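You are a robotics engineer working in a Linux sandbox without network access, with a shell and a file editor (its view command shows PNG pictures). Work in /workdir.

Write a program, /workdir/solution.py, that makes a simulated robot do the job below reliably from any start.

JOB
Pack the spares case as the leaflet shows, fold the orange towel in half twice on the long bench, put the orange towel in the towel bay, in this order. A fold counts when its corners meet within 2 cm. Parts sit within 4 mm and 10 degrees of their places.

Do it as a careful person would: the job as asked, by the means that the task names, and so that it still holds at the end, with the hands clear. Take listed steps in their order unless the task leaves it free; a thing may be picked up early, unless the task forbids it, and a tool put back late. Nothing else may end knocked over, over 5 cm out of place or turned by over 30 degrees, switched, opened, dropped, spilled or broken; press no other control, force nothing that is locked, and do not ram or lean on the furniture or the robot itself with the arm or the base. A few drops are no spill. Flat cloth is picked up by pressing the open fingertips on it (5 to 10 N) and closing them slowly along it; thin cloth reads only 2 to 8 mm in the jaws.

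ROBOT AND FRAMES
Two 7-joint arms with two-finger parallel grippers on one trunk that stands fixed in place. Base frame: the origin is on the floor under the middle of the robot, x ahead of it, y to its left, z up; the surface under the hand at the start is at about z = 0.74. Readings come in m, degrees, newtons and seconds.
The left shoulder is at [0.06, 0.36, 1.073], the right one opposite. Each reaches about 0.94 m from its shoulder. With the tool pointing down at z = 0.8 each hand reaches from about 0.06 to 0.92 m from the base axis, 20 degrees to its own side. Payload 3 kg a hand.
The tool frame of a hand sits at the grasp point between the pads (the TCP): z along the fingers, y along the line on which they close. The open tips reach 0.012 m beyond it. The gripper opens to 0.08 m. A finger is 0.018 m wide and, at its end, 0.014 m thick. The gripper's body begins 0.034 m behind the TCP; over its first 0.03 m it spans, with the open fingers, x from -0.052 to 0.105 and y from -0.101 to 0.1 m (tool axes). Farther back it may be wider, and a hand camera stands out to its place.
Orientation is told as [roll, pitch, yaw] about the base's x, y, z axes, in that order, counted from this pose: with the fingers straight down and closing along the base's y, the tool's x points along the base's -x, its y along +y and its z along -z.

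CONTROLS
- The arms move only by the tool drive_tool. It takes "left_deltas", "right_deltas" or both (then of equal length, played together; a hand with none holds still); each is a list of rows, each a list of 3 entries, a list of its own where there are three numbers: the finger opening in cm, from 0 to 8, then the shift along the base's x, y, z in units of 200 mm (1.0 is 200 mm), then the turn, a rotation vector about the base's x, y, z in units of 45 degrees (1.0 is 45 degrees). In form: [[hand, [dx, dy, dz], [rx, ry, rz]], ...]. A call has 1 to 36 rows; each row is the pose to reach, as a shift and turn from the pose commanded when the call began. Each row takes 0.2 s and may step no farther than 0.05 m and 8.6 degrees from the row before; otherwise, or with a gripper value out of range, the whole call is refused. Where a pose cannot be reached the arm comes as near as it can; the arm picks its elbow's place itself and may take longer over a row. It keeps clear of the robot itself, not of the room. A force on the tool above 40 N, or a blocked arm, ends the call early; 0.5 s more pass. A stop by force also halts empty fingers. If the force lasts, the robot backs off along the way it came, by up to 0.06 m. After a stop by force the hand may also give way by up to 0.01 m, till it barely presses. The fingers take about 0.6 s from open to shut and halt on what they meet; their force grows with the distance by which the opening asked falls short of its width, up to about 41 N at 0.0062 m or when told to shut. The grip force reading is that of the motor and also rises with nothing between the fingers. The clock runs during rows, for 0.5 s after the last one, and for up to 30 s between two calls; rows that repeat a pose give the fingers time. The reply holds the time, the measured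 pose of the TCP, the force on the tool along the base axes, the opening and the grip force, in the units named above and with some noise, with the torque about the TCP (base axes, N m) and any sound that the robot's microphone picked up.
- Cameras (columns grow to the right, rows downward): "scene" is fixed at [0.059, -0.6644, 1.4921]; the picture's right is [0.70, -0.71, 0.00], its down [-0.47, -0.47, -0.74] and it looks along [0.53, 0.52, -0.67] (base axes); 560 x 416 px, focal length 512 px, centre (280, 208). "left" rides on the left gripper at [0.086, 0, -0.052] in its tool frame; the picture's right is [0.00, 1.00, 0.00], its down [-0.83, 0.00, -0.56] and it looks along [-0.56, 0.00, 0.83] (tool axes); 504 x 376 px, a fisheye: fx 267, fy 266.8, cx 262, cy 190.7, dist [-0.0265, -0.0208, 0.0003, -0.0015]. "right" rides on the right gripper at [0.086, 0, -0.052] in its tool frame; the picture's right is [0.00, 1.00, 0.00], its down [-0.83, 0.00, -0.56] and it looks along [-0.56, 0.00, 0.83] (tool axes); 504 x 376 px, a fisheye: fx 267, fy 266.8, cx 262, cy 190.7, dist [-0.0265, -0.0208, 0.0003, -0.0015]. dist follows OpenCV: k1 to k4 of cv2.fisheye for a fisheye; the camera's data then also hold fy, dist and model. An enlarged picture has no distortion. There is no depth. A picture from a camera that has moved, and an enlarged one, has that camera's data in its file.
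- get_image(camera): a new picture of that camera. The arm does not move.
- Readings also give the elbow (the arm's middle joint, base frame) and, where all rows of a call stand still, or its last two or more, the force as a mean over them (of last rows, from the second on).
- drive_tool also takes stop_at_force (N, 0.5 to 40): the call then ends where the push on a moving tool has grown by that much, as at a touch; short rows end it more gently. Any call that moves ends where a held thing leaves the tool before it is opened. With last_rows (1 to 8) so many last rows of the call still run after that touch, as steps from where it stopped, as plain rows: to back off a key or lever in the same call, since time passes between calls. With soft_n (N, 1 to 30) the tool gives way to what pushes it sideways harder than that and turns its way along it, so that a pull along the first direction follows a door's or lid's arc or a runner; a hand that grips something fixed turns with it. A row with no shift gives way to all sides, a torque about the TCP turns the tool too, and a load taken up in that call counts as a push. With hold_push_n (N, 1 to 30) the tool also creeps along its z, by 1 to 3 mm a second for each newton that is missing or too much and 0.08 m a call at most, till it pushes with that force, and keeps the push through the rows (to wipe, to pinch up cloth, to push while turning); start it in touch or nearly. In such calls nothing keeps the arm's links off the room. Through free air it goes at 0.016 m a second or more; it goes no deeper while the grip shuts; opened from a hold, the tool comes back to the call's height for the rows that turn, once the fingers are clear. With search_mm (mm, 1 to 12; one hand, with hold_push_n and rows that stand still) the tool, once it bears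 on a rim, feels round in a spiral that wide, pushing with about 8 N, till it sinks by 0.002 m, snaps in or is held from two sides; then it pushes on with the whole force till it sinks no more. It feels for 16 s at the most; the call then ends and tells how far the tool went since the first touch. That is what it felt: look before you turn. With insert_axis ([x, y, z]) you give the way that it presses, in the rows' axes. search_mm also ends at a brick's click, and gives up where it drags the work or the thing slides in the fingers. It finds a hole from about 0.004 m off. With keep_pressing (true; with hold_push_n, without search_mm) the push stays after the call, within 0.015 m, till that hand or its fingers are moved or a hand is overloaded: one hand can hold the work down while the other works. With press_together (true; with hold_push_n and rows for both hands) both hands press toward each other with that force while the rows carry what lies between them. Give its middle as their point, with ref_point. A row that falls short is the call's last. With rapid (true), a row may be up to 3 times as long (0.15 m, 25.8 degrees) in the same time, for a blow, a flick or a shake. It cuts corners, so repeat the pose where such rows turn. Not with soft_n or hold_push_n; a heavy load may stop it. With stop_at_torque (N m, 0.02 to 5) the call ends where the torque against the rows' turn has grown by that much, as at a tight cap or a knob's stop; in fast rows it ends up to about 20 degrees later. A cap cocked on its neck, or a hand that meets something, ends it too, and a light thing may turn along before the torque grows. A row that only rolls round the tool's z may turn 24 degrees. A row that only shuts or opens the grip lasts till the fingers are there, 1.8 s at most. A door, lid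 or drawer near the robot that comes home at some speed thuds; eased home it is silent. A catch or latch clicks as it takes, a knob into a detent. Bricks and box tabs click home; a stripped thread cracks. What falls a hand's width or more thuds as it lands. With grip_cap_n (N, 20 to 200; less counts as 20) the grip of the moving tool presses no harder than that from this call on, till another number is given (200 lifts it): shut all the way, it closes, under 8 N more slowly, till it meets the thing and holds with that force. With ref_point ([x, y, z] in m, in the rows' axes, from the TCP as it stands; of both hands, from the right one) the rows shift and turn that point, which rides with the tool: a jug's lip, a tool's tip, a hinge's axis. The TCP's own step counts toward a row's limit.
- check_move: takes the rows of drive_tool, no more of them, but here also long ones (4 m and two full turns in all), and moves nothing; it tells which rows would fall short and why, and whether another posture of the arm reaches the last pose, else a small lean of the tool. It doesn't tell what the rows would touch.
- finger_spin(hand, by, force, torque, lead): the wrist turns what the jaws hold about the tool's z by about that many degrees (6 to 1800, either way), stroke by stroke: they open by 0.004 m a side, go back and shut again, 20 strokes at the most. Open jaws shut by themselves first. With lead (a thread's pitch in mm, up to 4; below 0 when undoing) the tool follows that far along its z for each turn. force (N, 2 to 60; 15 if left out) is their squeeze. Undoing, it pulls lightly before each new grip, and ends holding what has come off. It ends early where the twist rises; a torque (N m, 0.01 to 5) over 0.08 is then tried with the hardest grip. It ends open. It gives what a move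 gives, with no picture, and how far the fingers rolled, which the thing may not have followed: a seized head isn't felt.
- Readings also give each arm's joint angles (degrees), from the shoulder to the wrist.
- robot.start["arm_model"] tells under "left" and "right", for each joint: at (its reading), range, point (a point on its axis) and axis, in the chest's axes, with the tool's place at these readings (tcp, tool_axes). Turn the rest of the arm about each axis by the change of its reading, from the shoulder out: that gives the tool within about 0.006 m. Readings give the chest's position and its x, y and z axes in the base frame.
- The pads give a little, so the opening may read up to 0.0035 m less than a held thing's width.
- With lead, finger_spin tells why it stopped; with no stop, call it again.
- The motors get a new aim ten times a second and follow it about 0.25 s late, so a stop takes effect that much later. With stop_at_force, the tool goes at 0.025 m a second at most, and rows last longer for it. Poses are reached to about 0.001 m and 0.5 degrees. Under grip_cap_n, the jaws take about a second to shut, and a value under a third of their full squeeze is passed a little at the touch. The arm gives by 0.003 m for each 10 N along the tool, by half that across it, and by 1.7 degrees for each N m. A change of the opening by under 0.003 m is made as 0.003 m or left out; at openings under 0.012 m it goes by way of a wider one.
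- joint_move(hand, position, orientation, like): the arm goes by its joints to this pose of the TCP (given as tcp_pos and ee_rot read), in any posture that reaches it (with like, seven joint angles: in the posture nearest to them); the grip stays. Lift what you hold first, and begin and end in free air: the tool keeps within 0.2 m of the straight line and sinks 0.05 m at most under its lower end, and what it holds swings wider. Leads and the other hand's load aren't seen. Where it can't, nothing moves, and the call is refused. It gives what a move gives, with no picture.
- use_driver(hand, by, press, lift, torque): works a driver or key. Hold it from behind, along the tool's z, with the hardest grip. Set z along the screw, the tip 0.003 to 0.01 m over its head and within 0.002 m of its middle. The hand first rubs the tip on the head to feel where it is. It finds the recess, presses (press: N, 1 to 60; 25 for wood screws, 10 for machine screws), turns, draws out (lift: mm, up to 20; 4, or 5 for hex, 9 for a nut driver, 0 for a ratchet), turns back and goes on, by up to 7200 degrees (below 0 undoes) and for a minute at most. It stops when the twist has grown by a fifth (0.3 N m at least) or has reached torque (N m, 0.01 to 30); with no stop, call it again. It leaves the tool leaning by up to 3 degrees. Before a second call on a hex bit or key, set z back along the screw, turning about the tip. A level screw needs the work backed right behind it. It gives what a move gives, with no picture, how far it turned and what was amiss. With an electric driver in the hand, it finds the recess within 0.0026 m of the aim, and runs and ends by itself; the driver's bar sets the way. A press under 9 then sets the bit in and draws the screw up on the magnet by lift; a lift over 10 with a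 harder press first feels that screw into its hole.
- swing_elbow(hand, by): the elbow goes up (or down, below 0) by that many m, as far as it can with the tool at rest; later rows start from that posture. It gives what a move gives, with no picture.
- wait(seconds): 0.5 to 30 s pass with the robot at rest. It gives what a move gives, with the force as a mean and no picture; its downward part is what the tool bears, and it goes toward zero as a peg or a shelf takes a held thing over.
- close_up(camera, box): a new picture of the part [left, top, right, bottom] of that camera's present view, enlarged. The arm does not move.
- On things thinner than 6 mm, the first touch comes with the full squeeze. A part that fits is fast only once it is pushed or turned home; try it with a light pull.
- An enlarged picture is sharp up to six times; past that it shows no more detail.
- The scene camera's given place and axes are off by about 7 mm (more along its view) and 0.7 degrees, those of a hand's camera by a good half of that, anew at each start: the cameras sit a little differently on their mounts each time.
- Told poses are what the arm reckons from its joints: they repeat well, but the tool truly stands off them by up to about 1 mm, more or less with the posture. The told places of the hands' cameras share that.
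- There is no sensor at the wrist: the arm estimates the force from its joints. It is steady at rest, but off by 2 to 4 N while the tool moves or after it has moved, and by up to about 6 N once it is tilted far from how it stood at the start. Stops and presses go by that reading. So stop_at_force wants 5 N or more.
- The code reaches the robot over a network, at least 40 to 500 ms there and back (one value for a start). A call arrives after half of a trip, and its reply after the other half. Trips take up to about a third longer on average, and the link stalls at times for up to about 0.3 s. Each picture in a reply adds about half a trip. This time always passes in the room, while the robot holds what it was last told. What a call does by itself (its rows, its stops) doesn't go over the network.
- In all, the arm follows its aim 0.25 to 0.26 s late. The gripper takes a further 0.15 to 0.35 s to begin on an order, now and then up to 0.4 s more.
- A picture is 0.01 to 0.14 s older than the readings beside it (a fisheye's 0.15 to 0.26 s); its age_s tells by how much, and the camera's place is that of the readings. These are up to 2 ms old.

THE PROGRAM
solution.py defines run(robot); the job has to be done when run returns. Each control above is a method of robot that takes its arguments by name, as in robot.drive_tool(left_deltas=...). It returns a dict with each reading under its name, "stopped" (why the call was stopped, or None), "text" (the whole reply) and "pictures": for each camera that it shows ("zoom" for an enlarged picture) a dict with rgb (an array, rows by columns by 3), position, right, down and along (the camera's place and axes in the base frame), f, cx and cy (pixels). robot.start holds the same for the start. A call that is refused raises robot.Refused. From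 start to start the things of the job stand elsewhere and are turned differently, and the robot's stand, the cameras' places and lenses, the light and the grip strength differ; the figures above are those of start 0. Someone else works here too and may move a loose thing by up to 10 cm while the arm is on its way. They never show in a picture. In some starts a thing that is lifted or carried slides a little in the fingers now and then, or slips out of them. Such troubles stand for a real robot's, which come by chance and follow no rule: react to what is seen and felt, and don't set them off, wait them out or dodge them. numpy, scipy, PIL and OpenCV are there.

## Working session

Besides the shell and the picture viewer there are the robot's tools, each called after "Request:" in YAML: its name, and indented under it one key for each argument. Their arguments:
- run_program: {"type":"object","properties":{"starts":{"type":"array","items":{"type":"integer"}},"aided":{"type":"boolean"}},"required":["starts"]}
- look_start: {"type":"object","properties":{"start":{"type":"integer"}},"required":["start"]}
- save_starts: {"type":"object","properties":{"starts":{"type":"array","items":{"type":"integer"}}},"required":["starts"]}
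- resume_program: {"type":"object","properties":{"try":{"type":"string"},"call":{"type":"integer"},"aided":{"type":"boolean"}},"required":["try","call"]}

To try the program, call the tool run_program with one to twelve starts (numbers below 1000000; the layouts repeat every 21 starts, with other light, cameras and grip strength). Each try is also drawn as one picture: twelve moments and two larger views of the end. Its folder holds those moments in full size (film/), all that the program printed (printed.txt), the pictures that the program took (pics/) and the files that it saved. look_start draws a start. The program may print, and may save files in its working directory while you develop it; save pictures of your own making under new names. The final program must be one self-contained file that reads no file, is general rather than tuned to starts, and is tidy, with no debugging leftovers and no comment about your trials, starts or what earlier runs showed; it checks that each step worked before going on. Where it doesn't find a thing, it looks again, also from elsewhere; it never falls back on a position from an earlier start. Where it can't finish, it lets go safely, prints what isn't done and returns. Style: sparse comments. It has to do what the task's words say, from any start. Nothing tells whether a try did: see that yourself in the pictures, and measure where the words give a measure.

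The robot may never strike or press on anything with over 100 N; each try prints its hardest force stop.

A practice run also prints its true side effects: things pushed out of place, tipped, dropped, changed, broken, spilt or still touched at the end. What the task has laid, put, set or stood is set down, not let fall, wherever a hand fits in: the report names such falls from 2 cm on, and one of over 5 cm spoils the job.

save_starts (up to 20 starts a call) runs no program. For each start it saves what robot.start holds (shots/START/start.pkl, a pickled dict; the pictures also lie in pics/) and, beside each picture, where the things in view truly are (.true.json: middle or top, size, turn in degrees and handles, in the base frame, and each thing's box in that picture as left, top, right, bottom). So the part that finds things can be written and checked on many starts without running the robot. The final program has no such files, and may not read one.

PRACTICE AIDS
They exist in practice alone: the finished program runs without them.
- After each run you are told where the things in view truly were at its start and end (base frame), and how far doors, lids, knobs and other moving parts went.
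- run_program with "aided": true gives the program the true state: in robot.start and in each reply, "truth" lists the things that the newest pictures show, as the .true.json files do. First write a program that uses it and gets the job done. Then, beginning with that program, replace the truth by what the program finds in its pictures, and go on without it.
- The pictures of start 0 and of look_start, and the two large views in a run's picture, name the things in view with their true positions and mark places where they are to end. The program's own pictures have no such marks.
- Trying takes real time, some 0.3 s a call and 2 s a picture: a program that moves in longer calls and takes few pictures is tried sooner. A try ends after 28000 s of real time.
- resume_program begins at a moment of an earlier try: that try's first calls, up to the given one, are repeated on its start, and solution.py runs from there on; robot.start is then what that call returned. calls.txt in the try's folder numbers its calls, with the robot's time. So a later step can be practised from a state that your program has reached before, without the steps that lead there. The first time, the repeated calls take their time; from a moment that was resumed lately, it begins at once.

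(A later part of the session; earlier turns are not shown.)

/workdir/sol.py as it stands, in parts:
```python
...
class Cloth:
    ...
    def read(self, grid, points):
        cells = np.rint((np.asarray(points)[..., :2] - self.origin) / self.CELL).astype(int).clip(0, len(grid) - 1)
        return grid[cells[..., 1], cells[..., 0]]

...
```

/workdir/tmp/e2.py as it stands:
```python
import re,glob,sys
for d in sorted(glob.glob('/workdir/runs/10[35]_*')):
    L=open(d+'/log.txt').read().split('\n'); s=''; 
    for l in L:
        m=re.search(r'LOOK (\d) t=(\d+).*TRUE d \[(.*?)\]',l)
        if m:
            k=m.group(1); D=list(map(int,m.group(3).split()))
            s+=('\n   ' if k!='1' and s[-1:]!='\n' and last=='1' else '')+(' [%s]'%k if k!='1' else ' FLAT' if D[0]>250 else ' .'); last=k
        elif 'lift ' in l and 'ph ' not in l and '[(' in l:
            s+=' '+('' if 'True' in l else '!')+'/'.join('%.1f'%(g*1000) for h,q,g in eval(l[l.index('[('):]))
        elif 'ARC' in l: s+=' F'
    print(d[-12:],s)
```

Request:
run_program:
  starts: [43,45,46,50,51,53,54,55,56,57,59,60]
  aided: true

```text
start 43: the program crashed; ended at 803 s after 271 calls; force stops 0; side effects: spares towel is still touched; picture: runs/106_start43/film.png
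truly, at the start (base frame, m): yellow spares case middle [0.591, -0.452, 0.755], turned -88.0 degrees; green grease pot middle [0.566, 0.153, 0.764], turned -1.0 degrees; orange seal pot middle [0.564, 0.021, 0.755], turned -2.0 degrees; blue line spool middle [0.392, 0.113, 0.759], turned -48.0 degrees; teal defog bottle middle [0.751, 0.107, 0.754], turned -92.0 degrees; marker beacon middle [0.425, 0.216, 0.779], turned -69.0 degrees; black valve stopper middle [0.691, 0.033, 0.754], turned -153.0 degrees; brass valve insert middle [0.678, 0.244, 0.751], turned 164.0 degrees; pink mouthpiece middle [0.554, 0.218, 0.767], turned 84.0 degrees; purple torch battery middle [0.697, 0.151, 0.78], turned -88.0 degrees; inflator nipple middle [0.545, 0.107, 0.769], turned -176.0 degrees; orange towel middle [0.641, -0.125, 0.761], its own corners [[0.598, -0.162, 0.743], [0.564, -0.066, 0.752], [0.622, -0.03, 0.782], [0.74, -0.242, 0.743]], 37% lying open; long bench top [0.749, -0.69, 0.74], turned -90.0 degrees; towel bay top [0.673, -0.449, 0.745], turned -88.0 degrees; spares board middle [0.555, 0.14, 0.748], turned -90.0 degrees
truly, at the end (base frame, m): yellow spares case middle [0.591, -0.452, 0.755], turned -88.0 degrees; green grease pot middle [0.566, 0.153, 0.764], turned -1.0 degrees; orange seal pot middle [0.494, 0.031, 0.756], turned -5.0 degrees; blue line spool middle [0.392, 0.113, 0.759], turned -48.0 degrees; teal defog bottle middle [0.751, 0.107, 0.754], turned -92.0 degrees; marker beacon middle [0.425, 0.216, 0.779], turned -69.0 degrees; black valve stopper middle [0.684, 0.036, 0.754], turned -77.0 degrees; brass valve insert middle [0.678, 0.244, 0.751], turned 164.0 degrees; pink mouthpiece middle [0.554, 0.218, 0.767], turned 84.0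 degrees; purple torch battery middle [0.697, 0.151, 0.78], turned -88.0 degrees; inflator nipple middle [0.545, 0.107, 0.769], turned -176.0 degrees; orange towel middle [0.471, -0.131, 0.747], its own corners [[0.423, -0.255, 0.75], [0.41, -0.264, 0.749], [0.406, 0.0, 0.745], [0.437, 0.009, 0.752]], 47% lying open; long bench top [0.749, -0.69, 0.74], turned -90.0 degrees; towel bay top [0.673, -0.449, 0.745], turned -88.0 degrees; spares board middle [0.555, 0.14, 0.748], turned -90.0 degrees
dev limit

start 45: the program crashed; ended at 802 s after 280 calls; force stops 0; side effects: none; picture: runs/106_start45/film.png
truly, at the start (base frame, m): yellow spares case middle [0.531, -0.296, 0.755], turned -146.0 degrees; green grease pot middle [0.382, 0.378, 0.761], turned -71.0 degrees; orange seal pot middle [0.437, 0.354, 0.768], turned -172.0 degrees; blue line spool middle [0.354, 0.274, 0.758], turned -50.0 degrees; teal defog bottle middle [0.451, 0.223, 0.782], turned 98.0 degrees; marker beacon middle [0.622, 0.22, 0.779], turned 87.0 degrees; black valve stopper middle [0.531, 0.256, 0.763], turned -31.0 degrees; brass valve insert middle [0.513, 0.186, 0.751], turned 1.0 degrees; pink mouthpiece middle [0.665, 0.401, 0.751], turned 7.0 degrees; purple torch battery middle [0.483, 0.296, 0.78], turned -64.0 degrees; inflator nipple middle [0.568, 0.365, 0.769], turned -99.0 degrees; orange towel middle [0.613, 0.007, 0.762], its own corners [[0.587, -0.037, 0.743], [0.532, 0.05, 0.743], [0.571, 0.065, 0.783], [0.663, -0.104, 0.76]], 28% lying open; long bench top [0.699, -0.54, 0.74], turned -90.0 degrees; towel bay top [0.577, -0.365, 0.745], turned -146.0 degrees; spares board middle [0.52, 0.286, 0.748], turned -90.0 degrees; spares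 leaflet middle [0.947, -0.01, 0.873], turned -86.0 degrees
truly, at the end (base frame, m): yellow spares case middle [0.531, -0.297, 0.755], turned -146.0 degrees; green grease pot middle [0.382, 0.378, 0.761], turned -71.0 degrees; orange seal pot middle [0.437, 0.354, 0.768], turned -172.0 degrees; blue line spool middle [0.354, 0.274, 0.758], turned -50.0 degrees; teal defog bottle middle [0.451, 0.223, 0.782], turned 98.0 degrees; marker beacon middle [0.537, 0.099, 0.751], turned 158.0 degrees; black valve stopper middle [0.531, 0.256, 0.763], turned -31.0 degrees; brass valve insert middle [0.499, 0.186, 0.751], turned -179.0 degrees; pink mouthpiece middle [0.665, 0.401, 0.751], turned 7.0 degrees; purple torch battery middle [0.483, 0.296, 0.78], turned -64.0 degrees; inflator nipple middle [0.568, 0.365, 0.769], turned -99.0 degrees; orange towel middle [0.478, 0.047, 0.753], its own corners [[0.598, 0.171, 0.743], [0.416, 0.083, 0.743], [0.362, -0.103, 0.743], [0.596, 0.033, 0.743]], 51% lying open; long bench top [0.699, -0.54, 0.74], turned -90.0 degrees; towel bay top [0.577, -0.365, 0.745], turned -146.0 degrees
dev limit

start 46: the program crashed; ended at 806 s after 287 calls; force stops 0; side effects: spares towel is still touched; picture: runs/106_start46/film.png
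truly, at the start (base frame, m): yellow spares case middle [0.484, -0.255, 0.755], turned -5.0 degrees; green grease pot middle [0.559, 0.266, 0.764], turned -91.0 degrees; orange seal pot middle [0.476, 0.369, 0.768], turned -180.0 degrees; blue line spool middle [0.345, 0.358, 0.761], turned 172.0 degrees; teal defog bottle middle [0.592, 0.334, 0.782], turned -67.0 degrees; marker beacon middle [0.41, 0.292, 0.779], turned 132.0 degrees; black valve stopper middle [0.446, 0.171, 0.755], turned 89.0 degrees; brass valve insert middle [0.355, 0.253, 0.76], turned -13.0 degrees; pink mouthpiece middle [0.669, 0.214, 0.759], turned 83.0 degrees; purple torch battery middle [0.395, 0.378, 0.78], turned -143.0 degrees; inflator nipple middle [0.545, 0.357, 0.769], turned -75.0 degrees; orange towel middle [0.604, 0.037, 0.763], its own corners [[0.588, -0.006, 0.743], [0.523, 0.067, 0.757], [0.553, 0.125, 0.77], [0.638, -0.052, 0.747]], 27% lying open; long bench top [0.699, -0.54, 0.74], turned -90.0 degrees; towel bay top [0.492, -0.174, 0.745], turned -5.0 degrees; spares board middle [0.495, 0.306, 0.748], turned -91.0 degrees
truly, at the end (base frame, m): yellow spares case middle [0.484, -0.255, 0.755], turned -5.0 degrees; green grease pot middle [0.559, 0.266, 0.764], turned -91.0 degrees; orange seal pot middle [0.476, 0.369, 0.768], turned -180.0 degrees; blue line spool middle [0.345, 0.358, 0.761], turned 172.0 degrees; teal defog bottle middle [0.592, 0.334, 0.782], turned -67.0 degrees; marker beacon middle [0.41, 0.292, 0.779], turned 132.0 degrees; black valve stopper middle [0.446, 0.171, 0.755], turned 89.0 degrees; brass valve insert middle [0.355, 0.253, 0.76], turned -13.0 degrees; pink mouthpiece middle [0.686, 0.218, 0.751], turned 66.0 degrees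; purple torch battery middle [0.395, 0.378, 0.78], turned -143.0 degrees; inflator nipple middle [0.545, 0.357, 0.769], turned -75.0 degrees; orange towel middle [0.676, 0.036, 0.75], its own corners [[0.765, -0.073, 0.743], [0.732, -0.083, 0.742], [0.575, 0.078, 0.743], [0.742, 0.192, 0.742]], 59% lying open; long bench top [0.699, -0.54, 0.74], turned -90.0 degrees; towel bay top [0.492, -0.174, 0.745], turned -5.0 degrees; spares leaflet middle [0.933, -0.08, 0.873], turned -99.0 degrees; spares board middle [0.495, 0.306, 0.748], turned -91.0 degrees
dev limit

start 50: the program crashed; ended at 805 s after 292 calls; force stops 0; side effects: spares towel is still touched; picture: runs/106_start50/film.png
truly, at the start (base frame, m): yellow spares case middle [0.636, -0.51, 0.755], turned -179.0 degrees; green grease pot middle [0.572, 0.05, 0.761], turned -25.0 degrees; orange seal pot middle [0.46, 0.073, 0.768], turned -42.0 degrees; blue line spool middle [0.701, 0.188, 0.761], turned -76.0 degrees; teal defog bottle middle [0.621, 0.116, 0.782], turned 69.0 degrees; marker beacon middle [0.701, 0.067, 0.779], turned 116.0 degrees; black valve stopper middle [0.417, 0.219, 0.763], turned 156.0 degrees; brass valve insert middle [0.563, 0.131, 0.76], turned 10.0 degrees; pink mouthpiece middle [0.594, 0.208, 0.767], turned 89.0 degrees; purple torch battery middle [0.478, 0.193, 0.78], turned -77.0 degrees; inflator nipple middle [0.414, 0.175, 0.769], turned -26.0 degrees; orange towel middle [0.655, -0.126, 0.758], its own corners [[0.623, -0.179, 0.743], [0.562, -0.099, 0.744], [0.608, -0.082, 0.78], [0.781, -0.211, 0.743]], 38% lying open; long bench top [0.749, -0.69, 0.74], turned -90.0 degrees; towel bay top [0.638, -0.592, 0.745], turned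 -179.0 degrees; spares board middle [0.566, 0.143, 0.748], turned -93.0 degrees; spares leaflet middle [0.929, -0.245, 0.873], turned -95.0 degrees
truly, at the end (base frame, m): yellow spares case middle [0.636, -0.51, 0.755], turned -179.0 degrees; green grease pot middle [0.572, 0.05, 0.761], turned -25.0 degrees; orange seal pot middle [0.46, 0.073, 0.768], turned -42.0 degrees; blue line spool middle [0.701, 0.188, 0.761], turned -76.0 degrees; teal defog bottle middle [0.621, 0.116, 0.782], turned 69.0 degrees; marker beacon middle [0.748, -0.011, 0.751], turned 149.0 degrees; black valve stopper middle [0.417, 0.219, 0.763], turned 156.0 degrees; brass valve insert middle [0.563, 0.131, 0.76], turned 10.0 degrees; pink mouthpiece middle [0.594, 0.208, 0.767], turned 89.0 degrees; purple torch battery middle [0.478, 0.193, 0.78], turned -77.0 degrees; inflator nipple middle [0.414, 0.175, 0.769], turned -26.0 degrees; orange towel middle [0.537, -0.113, 0.746], its own corners [[0.413, -0.247, 0.741], [0.433, -0.155, 0.761], [0.671, -0.036, 0.756], [0.686, -0.196, 0.75]], 68% lying open; long bench top [0.749, -0.69, 0.74], turned -90.0 degrees; towel bay top [0.638, -0.592, 0.745], turned -179.0 degrees; spares board middle [0.566, 0.143, 0.748], turned -93.0 degrees
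dev limit

start 51: the program crashed; ended at 802 s after 278 calls; force stops 0; side effects: none; picture: runs/106_start51/film.png
truly, at the start (base frame, m): yellow spares case middle [0.558, -0.391, 0.755], turned 151.0 degrees; green grease pot middle [0.566, 0.243, 0.764], turned -78.0 degrees; orange seal pot middle [0.381, 0.262, 0.768], turned 109.0 degrees; blue line spool middle [0.468, 0.208, 0.758], turned 162.0 degrees; teal defog bottle middle [0.602, 0.368, 0.782], turned -58.0 degrees; marker beacon middle [0.501, 0.358, 0.779], turned -4.0 degrees; black valve stopper middle [0.367, 0.369, 0.763], turned -6.0 degrees; brass valve insert middle [0.429, 0.359, 0.76], turned 31.0 degrees; pink mouthpiece middle [0.636, 0.189, 0.751], turned -3.0 degrees; purple torch battery middle [0.614, 0.323, 0.78], turned -50.0 degrees; inflator nipple middle [0.319, 0.325, 0.748], turned 18.0 degrees; orange towel middle [0.592, 0.026, 0.762], its own corners [[0.563, -0.016, 0.743], [0.512, 0.073, 0.743], [0.547, 0.085, 0.785], [0.673, -0.084, 0.743]], 29% lying open; long bench top [0.699, -0.54, 0.74], turned -90.0 degrees; towel bay top [0.519, -0.463, 0.745], turned 151.0 degrees; spares board middle [0.498, 0.3, 0.748], turned -90.0 degrees
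truly, at the end (base frame, m): yellow spares case middle [0.558, -0.391, 0.755], turned 151.0 degrees; green grease pot middle [0.566, 0.243, 0.764], turned -78.0 degrees; orange seal pot middle [0.381, 0.262, 0.768], turned 109.0 degrees; blue line spool middle [0.468, 0.208, 0.758], turned 162.0 degrees; teal defog bottle middle [0.602, 0.368, 0.782], turned -58.0 degrees; marker beacon middle [0.501, 0.358, 0.779], turned -4.0 degrees; black valve stopper middle [0.367, 0.369, 0.763], turned -6.0 degrees; brass valve insert middle [0.429, 0.359, 0.76], turned 31.0 degrees; pink mouthpiece middle [0.636, 0.189, 0.751], turned -3.0 degrees; purple torch battery middle [0.614, 0.323, 0.78], turned -50.0 degrees; inflator nipple middle [0.319, 0.325, 0.748], turned 18.0 degrees; orange towel middle [0.472, 0.021, 0.755], its own corners [[0.533, -0.093, 0.774], [0.439, 0.123, 0.773], [0.446, 0.131, 0.767], [0.582, -0.05, 0.747]], 33% lying open; long bench top [0.699, -0.54, 0.74], turned -90.0 degrees; towel bay top [0.519, -0.463, 0.745], turned 151.0 degrees; spares board middle [0.498, 0.3, 0.748], turned -90.0 degrees
dev limit

start 53: the program crashed; ended at 801 s after 320 calls; force stops 2, the hardest at 40 N; side effects: spares towel is still touched; picture: runs/106_start53/film.png
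truly, at the start (base frame, m): yellow spares case middle [0.587, -0.467, 0.755], turned -176.0 degrees; green grease pot middle [0.623, 0.189, 0.764], turned -27.0 degrees; orange seal pot middle [0.566, 0.205, 0.768], turned -79.0 degrees; blue line spool middle [0.472, 0.142, 0.761], turned 86.0 degrees; teal defog bottle middle [0.495, 0.22, 0.782], turned -3.0 degrees; marker beacon middle [0.428, 0.079, 0.751], turned -180.0 degrees; black valve stopper middle [0.421, 0.161, 0.763], turned -85.0 degrees; brass valve insert middle [0.739, 0.137, 0.751], turned 1.0 degrees; pink mouthpiece middle [0.562, 0.127, 0.767], turned 102.0 degrees; purple torch battery middle [0.576, 0.282, 0.772], turned -2.0 degrees; inflator nipple middle [0.409, 0.242, 0.769], turned 176.0 degrees; orange towel middle [0.652, -0.111, 0.76], its own corners [[0.624, -0.147, 0.743], [0.573, -0.058, 0.744], [0.597, -0.137, 0.803], [0.729, -0.217, 0.743]], 29% lying open; long bench top [0.749, -0.64, 0.74], turned -90.0 degrees; towel bay top [0.592, -0.549, 0.745], turned -176.0 degrees; spares board middle [0.555, 0.19, 0.748], turned -90.0 degrees
truly, at the end (base frame, m): yellow spares case middle [0.587, -0.467, 0.755], turned -176.0 degrees; green grease pot middle [0.623, 0.189, 0.764], turned -27.0 degrees; orange seal pot middle [0.566, 0.205, 0.768], turned -79.0 degrees; blue line spool middle [0.472, 0.142, 0.761], turned 86.0 degrees; teal defog bottle middle [0.495, 0.22, 0.782], turned -3.0 degrees; marker beacon middle [0.428, 0.079, 0.751], turned -180.0 degrees; black valve stopper middle [0.421, 0.161, 0.763], turned -85.0 degrees; brass valve insert middle [0.739, 0.137, 0.751], turned 1.0 degrees; pink mouthpiece middle [0.562, 0.127, 0.767], turned 102.0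 degrees; purple torch battery middle [0.576, 0.282, 0.772], turned -2.0 degrees; inflator nipple middle [0.409, 0.242, 0.769], turned 176.0 degrees; orange towel middle [0.484, -0.171, 0.75], its own corners [[0.523, -0.175, 0.755], [0.504, -0.233, 0.743], [0.543, -0.1, 0.75], [0.54, -0.03, 0.743]], 42% lying open; long bench top [0.749, -0.64, 0.74], turned -90.0 degrees; towel bay top [0.592, -0.549, 0.745], turned -176.0 degrees; spares board middle [0.555, 0.19, 0.748], turned -90.0 degrees
dev limit

start 54: the program crashed; ended at 800 s after 312 calls; force stops 0; side effects: none; picture: runs/106_start54/film.png
truly, at the start (base frame, m): yellow spares case middle [0.5, -0.447, 0.755], turned 16.0 degrees; green grease pot middle [0.415, 0.239, 0.761], turned -99.0 degrees; orange seal pot middle [0.331, 0.106, 0.768], turned -10.0 degrees; blue line spool middle [0.389, 0.058, 0.759], turned -19.0 degrees; teal defog bottle middle [0.383, 0.119, 0.782], turned 10.0 degrees; marker beacon middle [0.445, 0.033, 0.751], turned -175.0 degrees; black valve stopper middle [0.438, 0.139, 0.763], turned 140.0 degrees; brass valve insert middle [0.593, 0.132, 0.76], turned -153.0 degrees; pink mouthpiece middle [0.519, 0.216, 0.767], turned 2.0 degrees; purple torch battery middle [0.269, 0.164, 0.749], turned 93.0 degrees; inflator nipple middle [0.593, 0.029, 0.748], turned -176.0 degrees; orange towel middle [0.549, -0.131, 0.764], its own corners [[0.534, -0.178, 0.743], [0.465, -0.108, 0.752], [0.5, -0.049, 0.772], [0.589, -0.218, 0.748]], 26% lying open; long bench top [0.649, -0.69, 0.74], turned -90.0 degrees; towel bay top [0.478, -0.368, 0.745], turned 16.0 degrees; spares board middle [0.467, 0.145, 0.748], turned -90.0 degrees; spares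 leaflet middle [0.913, -0.269, 0.873], turned -92.0 degrees
truly, at the end (base frame, m): yellow spares case middle [0.5, -0.447, 0.755], turned 16.0 degrees; green grease pot middle [0.415, 0.239, 0.761], turned -99.0 degrees; orange seal pot middle [0.331, 0.106, 0.768], turned -10.0 degrees; blue line spool middle [0.385, 0.056, 0.759], turned -16.0 degrees; teal defog bottle middle [0.383, 0.119, 0.782], turned 10.0 degrees; marker beacon middle [0.402, 0.034, 0.751], turned -43.0 degrees; black valve stopper middle [0.438, 0.139, 0.763], turned 140.0 degrees; brass valve insert middle [0.593, 0.132, 0.76], turned -153.0 degrees; pink mouthpiece middle [0.519, 0.216, 0.767], turned 2.0 degrees; purple torch battery middle [0.269, 0.164, 0.749], turned 93.0 degrees; inflator nipple middle [0.478, 0.042, 0.748], turned 13.0 degrees; orange towel middle [0.637, -0.096, 0.747], its own corners [[0.694, 0.041, 0.743], [0.672, 0.05, 0.75], [0.711, -0.216, 0.753], [0.718, -0.23, 0.744]], 51% lying open; long bench top [0.649, -0.69, 0.74], turned -90.0 degrees; towel bay top [0.478, -0.368, 0.745], turned 16.0 degrees; spares leaflet middle [0.913, -0.269, 0.873], turned -92.0 degrees; spares board middle [0.467, 0.145, 0.748], turned -90.0 degrees
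dev limit

start 55: the program crashed; ended at 810 s after 335 calls; force stops 0; side effects: spares towel is still touched; picture: runs/106_start55/film.png
truly, at the start (base frame, m): yellow spares case middle [0.511, -0.398, 0.755], turned 143.0 degrees; green grease pot middle [0.572, 0.196, 0.764], turned -87.0 degrees; orange seal pot middle [0.43, 0.3, 0.768], turned -32.0 degrees; blue line spool middle [0.444, 0.156, 0.761], turned 84.0 degrees; teal defog bottle middle [0.602, 0.27, 0.782], turned 5.0 degrees; marker beacon middle [0.655, 0.2, 0.779], turned -154.0 degrees; black valve stopper middle [0.325, 0.226, 0.754], turned -54.0 degrees; brass valve insert middle [0.604, 0.312, 0.76], turned 95.0 degrees; pink mouthpiece middle [0.508, 0.233, 0.767], turned -105.0 degrees; purple torch battery middle [0.558, 0.301, 0.78], turned -153.0 degrees; inflator nipple middle [0.599, 0.127, 0.748], turned 6.0 degrees; orange towel middle [0.614, -0.006, 0.759], its own corners [[0.583, -0.061, 0.743], [0.521, 0.021, 0.743], [0.568, 0.049, 0.787], [0.744, -0.091, 0.743]], 38% lying open; long bench top [0.699, -0.59, 0.74], turned -90.0 degrees; towel bay top [0.462, -0.464, 0.745], turned 143.0 degrees; spares board middle [0.506, 0.231, 0.748], turned -87.0 degrees; spares leaflet middle [0.896, -0.014, 0.873], turned -97.0 degrees
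truly, at the end (base frame, m): yellow spares case middle [0.511, -0.398, 0.755], turned 143.0 degrees; green grease pot middle [0.572, 0.196, 0.764], turned -87.0 degrees; orange seal pot middle [0.43, 0.3, 0.768], turned -32.0 degrees; blue line spool middle [0.439, 0.166, 0.761], turned 80.0 degrees; teal defog bottle middle [0.602, 0.27, 0.782], turned 5.0 degrees; marker beacon middle [0.655, 0.2, 0.779], turned -154.0 degrees; black valve stopper middle [0.325, 0.226, 0.754], turned -54.0 degrees; brass valve insert middle [0.604, 0.312, 0.76], turned 95.0 degrees; pink mouthpiece middle [0.508, 0.233, 0.767], turned -105.0 degrees; purple torch battery middle [0.558, 0.301, 0.78], turned -153.0 degrees; inflator nipple middle [0.549, 0.139, 0.748], turned 93.0 degrees; orange towel middle [0.471, -0.049, 0.75], its own corners [[0.408, -0.171, 0.742], [0.561, -0.027, 0.752], [0.553, 0.07, 0.742], [0.555, -0.061, 0.759]], 40% lying open; long bench top [0.699, -0.59, 0.74], turned -90.0 degrees; towel bay top [0.462, -0.464, 0.745], turned 143.0 degrees; spares board middle [0.506, 0.231, 0.748], turned -87.0 degrees; spares leaflet middle [0.896, -0.014, 0.873], turned -97.0 degrees
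dev limit

start 56: the program crashed; ended at 801 s after 272 calls; force stops 0; side effects: none; picture: runs/106_start56/film.png
truly, at the start (base frame, m): yellow spares case middle [0.501, -0.541, 0.755], turned 179.0 degrees; green grease pot middle [0.335, 0.184, 0.761], turned 17.0 degrees; orange seal pot middle [0.329, 0.116, 0.768], turned 173.0 degrees; blue line spool middle [0.304, 0.043, 0.761], turned 5.0 degrees; teal defog bottle middle [0.5, 0.157, 0.782], turned -20.0 degrees; marker beacon middle [0.458, 0.066, 0.779], turned -42.0 degrees; black valve stopper middle [0.515, -0.029, 0.755], turned -1.0 degrees; brass valve insert middle [0.414, 0.139, 0.76], turned 104.0 degrees; pink mouthpiece middle [0.59, 0.055, 0.767], turned 119.0 degrees; purple torch battery middle [0.541, 0.167, 0.78], turned 8.0 degrees; inflator nipple middle [0.469, 0.003, 0.761], turned -19.0 degrees; orange towel middle [0.541, -0.198, 0.758], its own corners [[0.499, -0.247, 0.743], [0.452, -0.157, 0.743], [0.515, -0.129, 0.786], [0.65, -0.308, 0.743]], 39% lying open; long bench top [0.649, -0.74, 0.74], turned -90.0 degrees; towel bay top [0.499, -0.623, 0.745], turned 179.0 degrees; spares board middle [0.455, 0.09, 0.748], turned -90.0 degrees
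truly, at the end (base frame, m): yellow spares case middle [0.501, -0.541, 0.755], turned 179.0 degrees; green grease pot middle [0.335, 0.184, 0.761], turned 17.0 degrees; orange seal pot middle [0.329, 0.116, 0.768], turned 173.0 degrees; blue line spool middle [0.304, 0.043, 0.761], turned 5.0 degrees; teal defog bottle middle [0.5, 0.157, 0.782], turned -20.0 degrees; marker beacon middle [0.458, 0.066, 0.779], turned -42.0 degrees; black valve stopper middle [0.444, -0.006, 0.755], turned -43.0 degrees; brass valve insert middle [0.414, 0.139, 0.76], turned 104.0 degrees; pink mouthpiece middle [0.567, 0.042, 0.759], turned 122.0 degrees; purple torch battery middle [0.541, 0.167, 0.78], turned 8.0 degrees; inflator nipple middle [0.469, 0.003, 0.761], turned -19.0 degrees; orange towel middle [0.584, -0.145, 0.743], its own corners [[0.456, -0.019, 0.773], [0.723, -0.01, 0.747], [0.72, -0.279, 0.747], [0.448, -0.282, 0.745]], 100% lying open; long bench top [0.649, -0.74, 0.74], turned -90.0 degrees; towel bay top [0.499, -0.623, 0.745], turned 179.0 degrees; spares board middle [0.455, 0.09, 0.748], turned -90.0 degrees
dev limit

start 57: the program crashed; ended at 803 s after 282 calls; force stops 0; side effects: none; picture: runs/106_start57/film.png
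truly, at the start (base frame, m): yellow spares case middle [0.858, -0.28, 0.755], turned -118.0 degrees; green grease pot middle [0.264, 0.14, 0.761], turned 101.0 degrees; orange seal pot middle [0.45, 0.052, 0.755], turned 46.0 degrees; blue line spool middle [0.537, 0.216, 0.761], turned -76.0 degrees; teal defog bottle middle [0.414, 0.23, 0.782], turned -98.0 degrees; marker beacon middle [0.471, 0.376, 0.771], turned -22.0 degrees; black valve stopper middle [0.33, 0.158, 0.763], turned -45.0 degrees; brass valve insert middle [0.467, 0.163, 0.76], turned -180.0 degrees; pink mouthpiece middle [0.342, 0.11, 0.767], turned -138.0 degrees; purple torch battery middle [0.4, 0.299, 0.772], turned 90.0 degrees; inflator nipple middle [0.332, 0.228, 0.761], turned 133.0 degrees; orange towel middle [0.683, 0.076, 0.764], its own corners [[0.704, 0.031, 0.743], [0.601, 0.037, 0.753], [0.591, 0.103, 0.771], [0.776, 0.043, 0.748]], 27% lying open; long bench top [1.159, -0.241, 0.74], turned -45.0 degrees; towel bay top [0.931, -0.318, 0.745], turned -118.0 degrees; spares board middle [0.435, 0.209, 0.748], turned -45.0 degrees; spares leaflet middle [0.904, 0.315, 0.873], turned -48.0 degrees
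truly, at the end (base frame, m): yellow spares case middle [0.858, -0.28, 0.755], turned -118.0 degrees; green grease pot middle [0.264, 0.14, 0.761], turned 101.0 degrees; orange seal pot middle [0.174, 0.082, 0.061], turned 42.0 degrees; blue line spool middle [0.537, 0.216, 0.761], turned -76.0 degrees; teal defog bottle middle [0.414, 0.23, 0.782], turned -98.0 degrees; marker beacon middle [0.471, 0.376, 0.771], turned -22.0 degrees; black valve stopper middle [0.33, 0.158, 0.763], turned -45.0 degrees; brass valve insert middle [0.467, 0.163, 0.76], turned -180.0 degrees; pink mouthpiece middle [0.342, 0.11, 0.767], turned -138.0 degrees; purple torch battery middle [0.4, 0.299, 0.772], turned 90.0 degrees; inflator nipple middle [0.332, 0.228, 0.761], turned 133.0 degrees; orange towel middle [0.583, 0.016, 0.743], its own corners [[0.387, 0.018, 0.743], [0.585, 0.212, 0.745], [0.778, 0.017, 0.745], [0.582, -0.178, 0.744]], 100% lying open; long bench top [1.159, -0.241, 0.74], turned -45.0 degrees; towel bay top [0.931, -0.318, 0.745], turned -118.0 degrees; spares board middle [0.435, 0.209, 0.748], turned -45.0 degrees; spares leaflet middle [0.904, 0.315, 0.873], turned -48.0 degrees
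truly, parts that move: door turns from 0 (shut) to 100 (open) degrees: 0 at the start, 0 to 0 on the way, 0 at the end
dev limit

start 59: the program crashed; ended at 802 s after 313 calls; force stops 0; side effects: none; picture: runs/106_start59/film.png
truly, at the start (base frame, m): yellow spares case middle [0.527, -0.479, 0.755], turned -100.0 degrees; green grease pot middle [0.402, 0.141, 0.764], turned 11.0 degrees; orange seal pot middle [0.453, 0.178, 0.768], turned -90.0 degrees; blue line spool middle [0.378, 0.067, 0.761], turned 156.0 degrees; teal defog bottle middle [0.608, 0.199, 0.782], turned -67.0 degrees; marker beacon middle [0.52, 0.145, 0.779], turned -59.0 degrees; black valve stopper middle [0.399, 0.202, 0.763], turned -18.0 degrees; brass valve insert middle [0.688, 0.082, 0.751], turned 85.0 degrees; pink mouthpiece middle [0.509, 0.203, 0.767], turned 99.0 degrees; purple torch battery middle [0.701, 0.132, 0.749], turned -92.0 degrees; inflator nipple middle [0.493, 0.053, 0.761], turned 147.0 degrees; orange towel middle [0.62, -0.138, 0.761], its own corners [[0.596, -0.175, 0.743], [0.539, -0.09, 0.744], [0.56, -0.16, 0.799], [0.679, -0.238, 0.743]], 28% lying open; long bench top [0.699, -0.69, 0.74], turned -90.0 degrees; towel bay top [0.607, -0.494, 0.745], turned -100.0 degrees; spares board middle [0.505, 0.14, 0.748], turned -90.0 degrees
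truly, at the end (base frame, m): yellow spares case middle [0.527, -0.479, 0.755], turned -100.0 degrees; green grease pot middle [0.402, 0.141, 0.764], turned 11.0 degrees; orange seal pot middle [0.453, 0.178, 0.768], turned -90.0 degrees; blue line spool middle [0.378, 0.067, 0.761], turned 156.0 degrees; teal defog bottle middle [0.608, 0.199, 0.782], turned -67.0 degrees; marker beacon middle [0.52, 0.145, 0.779], turned -59.0 degrees; black valve stopper middle [0.399, 0.202, 0.763], turned -18.0 degrees; brass valve insert middle [0.688, 0.082, 0.751], turned 85.0 degrees; pink mouthpiece middle [0.509, 0.203, 0.767], turned 99.0 degrees; purple torch battery middle [0.701, 0.132, 0.749], turned -92.0 degrees; inflator nipple middle [0.493, 0.053, 0.761], turned 147.0 degrees; orange towel middle [0.636, -0.048, 0.75], its own corners [[0.741, -0.135, 0.746], [0.686, 0.05, 0.743], [0.681, 0.059, 0.752], [0.678, 0.026, 0.755]], 38% lying open; long bench top [0.699, -0.69, 0.74], turned -90.0 degrees; towel bay top [0.607, -0.494, 0.745], turned -100.0 degrees; spares board middle [0.505, 0.14, 0.748], turned -90.0 degrees; spares leaflet middle [0.894, -0.111, 0.873], turned -89.0 degrees
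dev limit

start 60: the program crashed; ended at 801 s after 302 calls; force stops 0; side effects: spares towel is still touched; picture: runs/106_start60/film.png
truly, at the start (base frame, m): yellow spares case middle [0.438, -0.457, 0.755], turned -173.0 degrees; green grease pot middle [0.417, 0.1, 0.761], turned 159.0 degrees; orange seal pot middle [0.375, 0.25, 0.768], turned 12.0 degrees; blue line spool middle [0.372, 0.175, 0.761], turned -115.0 degrees; teal defog bottle middle [0.578, 0.268, 0.782], turned 72.0 degrees; marker beacon middle [0.579, 0.123, 0.779], turned -105.0 degrees; black valve stopper middle [0.311, 0.201, 0.763], turned -133.0 degrees; brass valve insert middle [0.316, 0.089, 0.751], turned -178.0 degrees; pink mouthpiece middle [0.518, 0.263, 0.767], turned 177.0 degrees; purple torch battery middle [0.509, 0.128, 0.78], turned -175.0 degrees; inflator nipple middle [0.524, 0.174, 0.769], turned -54.0 degrees; orange towel middle [0.598, -0.09, 0.759], its own corners [[0.568, -0.138, 0.743], [0.512, -0.054, 0.743], [0.547, -0.041, 0.78], [0.721, -0.175, 0.743]], 36% lying open; long bench top [0.649, -0.64, 0.74], turned -90.0 degrees; towel bay top [0.449, -0.538, 0.745], turned -173.0 degrees; spares board middle [0.459, 0.193, 0.748], turned -90.0 degrees; spares leaflet middle [0.892, -0.104, 0.873], turned -98.0 degrees
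truly, at the end (base frame, m): yellow spares case middle [0.438, -0.457, 0.755], turned -173.0 degrees; green grease pot middle [0.417, 0.1, 0.761], turned 159.0 degrees; orange seal pot middle [0.375, 0.25, 0.768], turned 12.0 degrees; blue line spool middle [0.372, 0.175, 0.761], turned -115.0 degrees; teal defog bottle middle [0.578, 0.268, 0.782], turned 72.0 degrees; marker beacon middle [0.579, 0.123, 0.779], turned -105.0 degrees; black valve stopper middle [0.311, 0.201, 0.763], turned -133.0 degrees; brass valve insert middle [0.316, 0.089, 0.751], turned -178.0 degrees; pink mouthpiece middle [0.518, 0.263, 0.767], turned 177.0 degrees; purple torch battery middle [0.509, 0.128, 0.78], turned -175.0 degrees; inflator nipple middle [0.524, 0.174, 0.769], turned -54.0 degrees; orange towel middle [0.627, -0.072, 0.748], its own corners [[0.698, -0.204, 0.746], [0.688, 0.071, 0.743], [0.654, 0.058, 0.77], [0.626, -0.207, 0.772]], 49% lying open; long bench top [0.649, -0.64, 0.74], turned -90.0 degrees; towel bay top [0.449, -0.538, 0.745], turned -173.0 degrees; spares board middle [0.459, 0.193, 0.748], turned -90.0 degrees; spares leaflet middle [0.892, -0.104, 0.873], turned -98.0 degrees
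dev limit
```

```bash
cd /workdir && sed -i "s/10\[35\]_\*/'+sys.argv[1]+'_*/; s/'\/workdir\/runs\/'+sys.argv\[1\]+'_\*'/'\/workdir\/runs\/'+sys.argv[1]+'_*'/" tmp/e2.py && python3 - <<'EOF'
s=open('/workdir/tmp/e2.py').read()
s=s.replace("        elif 'ARC' in l: s+=' F'","        elif '  ARC' in l: s+=' F'\n        elif 'SUCCESS' in l: s+=' **OK**'\n        elif 'TROUBLE' in l or 'EXCEPTION' in l: s+=' <%s>'%l[6:70]\n        elif 'SHORT' in l: s+=' short'\n        elif 'lay to' in l and 'span 0.00' in l: s+='t'\n        elif 'STRIP' in l or 'STACK' in l: s+='(%s)'%'>'.join(re.findall(r'gap ([\\d.]+)',l))")
open('/workdir/tmp/e2.py','w').write(s)
EOF
python3 tmp/e2.py 106
```

```text
/106_start43  . 4.5t . 3.5/3.5 . 4.3/4.0 FLAT 4.5/4.3 FLAT 4.5/4.5 FLAT 4.0/5.0 FLAT 4.3/5.0 FLAT 4.3/8.5t . !4.3/0.0 . 4.5/6.5 FLAT F 4.5/4.7
    [2](19.0) 4.5/5.7 FLAT F 5.0/4.5
    [2](26.6)
/106_start45  . 3.0t . 4.6t . 4.2/10.3t . 6.1t . 4.2t . 5.3/6.1 . 4.2/6.5 . 3.8/4.9 FLAT 3.8/4.2 FLAT F 6.5/6.1
    [2](15.4) F 8.7 [4](16.2>17.5) 16.3 [4](15.3>15.1) **OK** [4](15.3>15.1) 3.4t . !5.3/0.0
/106_start46  . 6.4t . 4.1t . 4.3t . 3.2/4.2 . 4.4/4.0 FLAT 4.1/4.0 FLAT F 4.4/4.0
    [2](45.6) !8.6/0.0 . 8.4/4.3t . 4.4t . 7.7/4.1 FLAT 3.8/4.0 FLAT F 3.9/6.2
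    [2](60.9) 4.2/4.2 .
/106_start50  . 4.6t . 4.6/4.4 short . 4.6/4.6 . 4.8/4.6 . 9.9/4.6t . 4.8t . 4.6/4.6 . 3.7/4.6 FLAT F 6.7/5.1
    [2](16.6) F 8.7 [4](28.6>17.7) !8.7 !8.5 12.6t . 12.6/8.3 shortt . 8.0t . 7.6/4.4 short . 4.4/4.6
/106_start51  . 8.9t . 4.3/4.2 FLAT F 4.6/4.5
    [2](14.0) F 7.9 [4](18.9>17.5) 17.4 [4](15.5>14.6) **OK** [4](16.4>14.6) !10.5 !10.3 10.0t . !0.8/4.3 . 8.3/4.2 . 4.3t . 4.3/3.7 . 4.3/4.0 FLAT F 4.6/4.3
    [2](25.6) 8.3/8.7t
/106_start53  . 7.3t . 4.6/4.6 FLAT F 6.3/6.6
    [2](20.5) 9.5/5.9t . 4.6t . short short short !0.0/0.0 . 4.2/6.3 . 4.2/4.2 FLAT F 6.3/4.9
    [2](14.0) F 8.0 [4](22.0>23.2) !13.3 [4](22.0>25.3) 4.2t . 4.6/4.6 FLAT F 6.3/4.6
    [2](18.6) F 9.1 [4](22.7>24.1) 2.4t . 6.6t
/106_start54  . 8.1t . 4.4t . 4.1t . 4.4t short short . 3.3t . !0.0 . !0.0 . !0.0 . !0.0 . 4.8t . 8.1t . 4.1/7.0 FLAT F 4.8/4.4
    [2](32.3) 4.1/4.4 FLAT 3.7/4.4 FLAT F 4.4/4.4
    [2](24.0) !4.4/0.0 .
/106_start55  . 4.6t . 4.4t . 4.4t . 3.6/4.2 . 4.6/2.6 . 4.3/4.2 FLAT F 3.8/4.0
    [2](14.4) F 8.5 [4](17.0>17.5) 17.9 [4](16.4>16.1) **OK** [4](16.4>16.1) 4.6t . 4.6/4.2 . 5.2/4.2 FLAT F 4.6/4.6
    [2](13.0) F 9.4 [4](15.2>15.0) 16.6 [4](16.9>16.3) **OK** [4](15.2>16.3) 4.0t .
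/106_start56  . 4.2t . 4.6t . 7.6t . 4.3t . 4.3t . 4.3/4.2 . 4.2/3.4 FLAT !0.0/4.3 FLAT 4.3t . 4.3t . 4.3/3.2 . 7.2/6.7 . 4.6/4.5 . 4.6/4.3 . 4.3/4.2
/106_start57  . 4.3t . 4.3/4.1 FLAT 4.3/4.1 FLAT F 4.3/4.3
    [2](13.2) F 7.1 [4](16.4>16.3) 16.7 [4](20.6>16.6) 4.3t . 6.5/6.1 . 4.1/4.3 short short FLAT 4.9/4.3 FLAT 4.4/4.1 FLAT 4.9/4.1 FLAT 3.9/4.3 FLAT 4.3/4.3 FLAT
/106_start59  . 3.8t . !0.0/4.3 . 6.0/4.3 . 4.6t . 3.6/6.2 . 5.3/3.6 FLAT F 4.3/4.3
    [2](17.3) F 7.7 [4](13.0>17.5) 19.0 [4](14.2>15.5) **OK** [4](13.7>15.5) !0.0 4.6t . 3.6t . !0.0 . 4.1t . 3.4/4.3 FLAT F 6.5/6.2
    [2](14.1) F 12.2 [4](83.4>203.1)
/106_start60  . 4.6t . 5.4t . 3.0/4.4t . !0.0/5.8 . !0.0/3.6 . !0.0/4.2 . 4.2t . 6.6t . !0.0/3.6 . !0.0/4.8 . !0.0/6.0 . !0.0/7.0 . 8.0t . 4.2/4.4 . 4.4/4.0 FLAT F 4.2/5.6
    [2](42.1)
```

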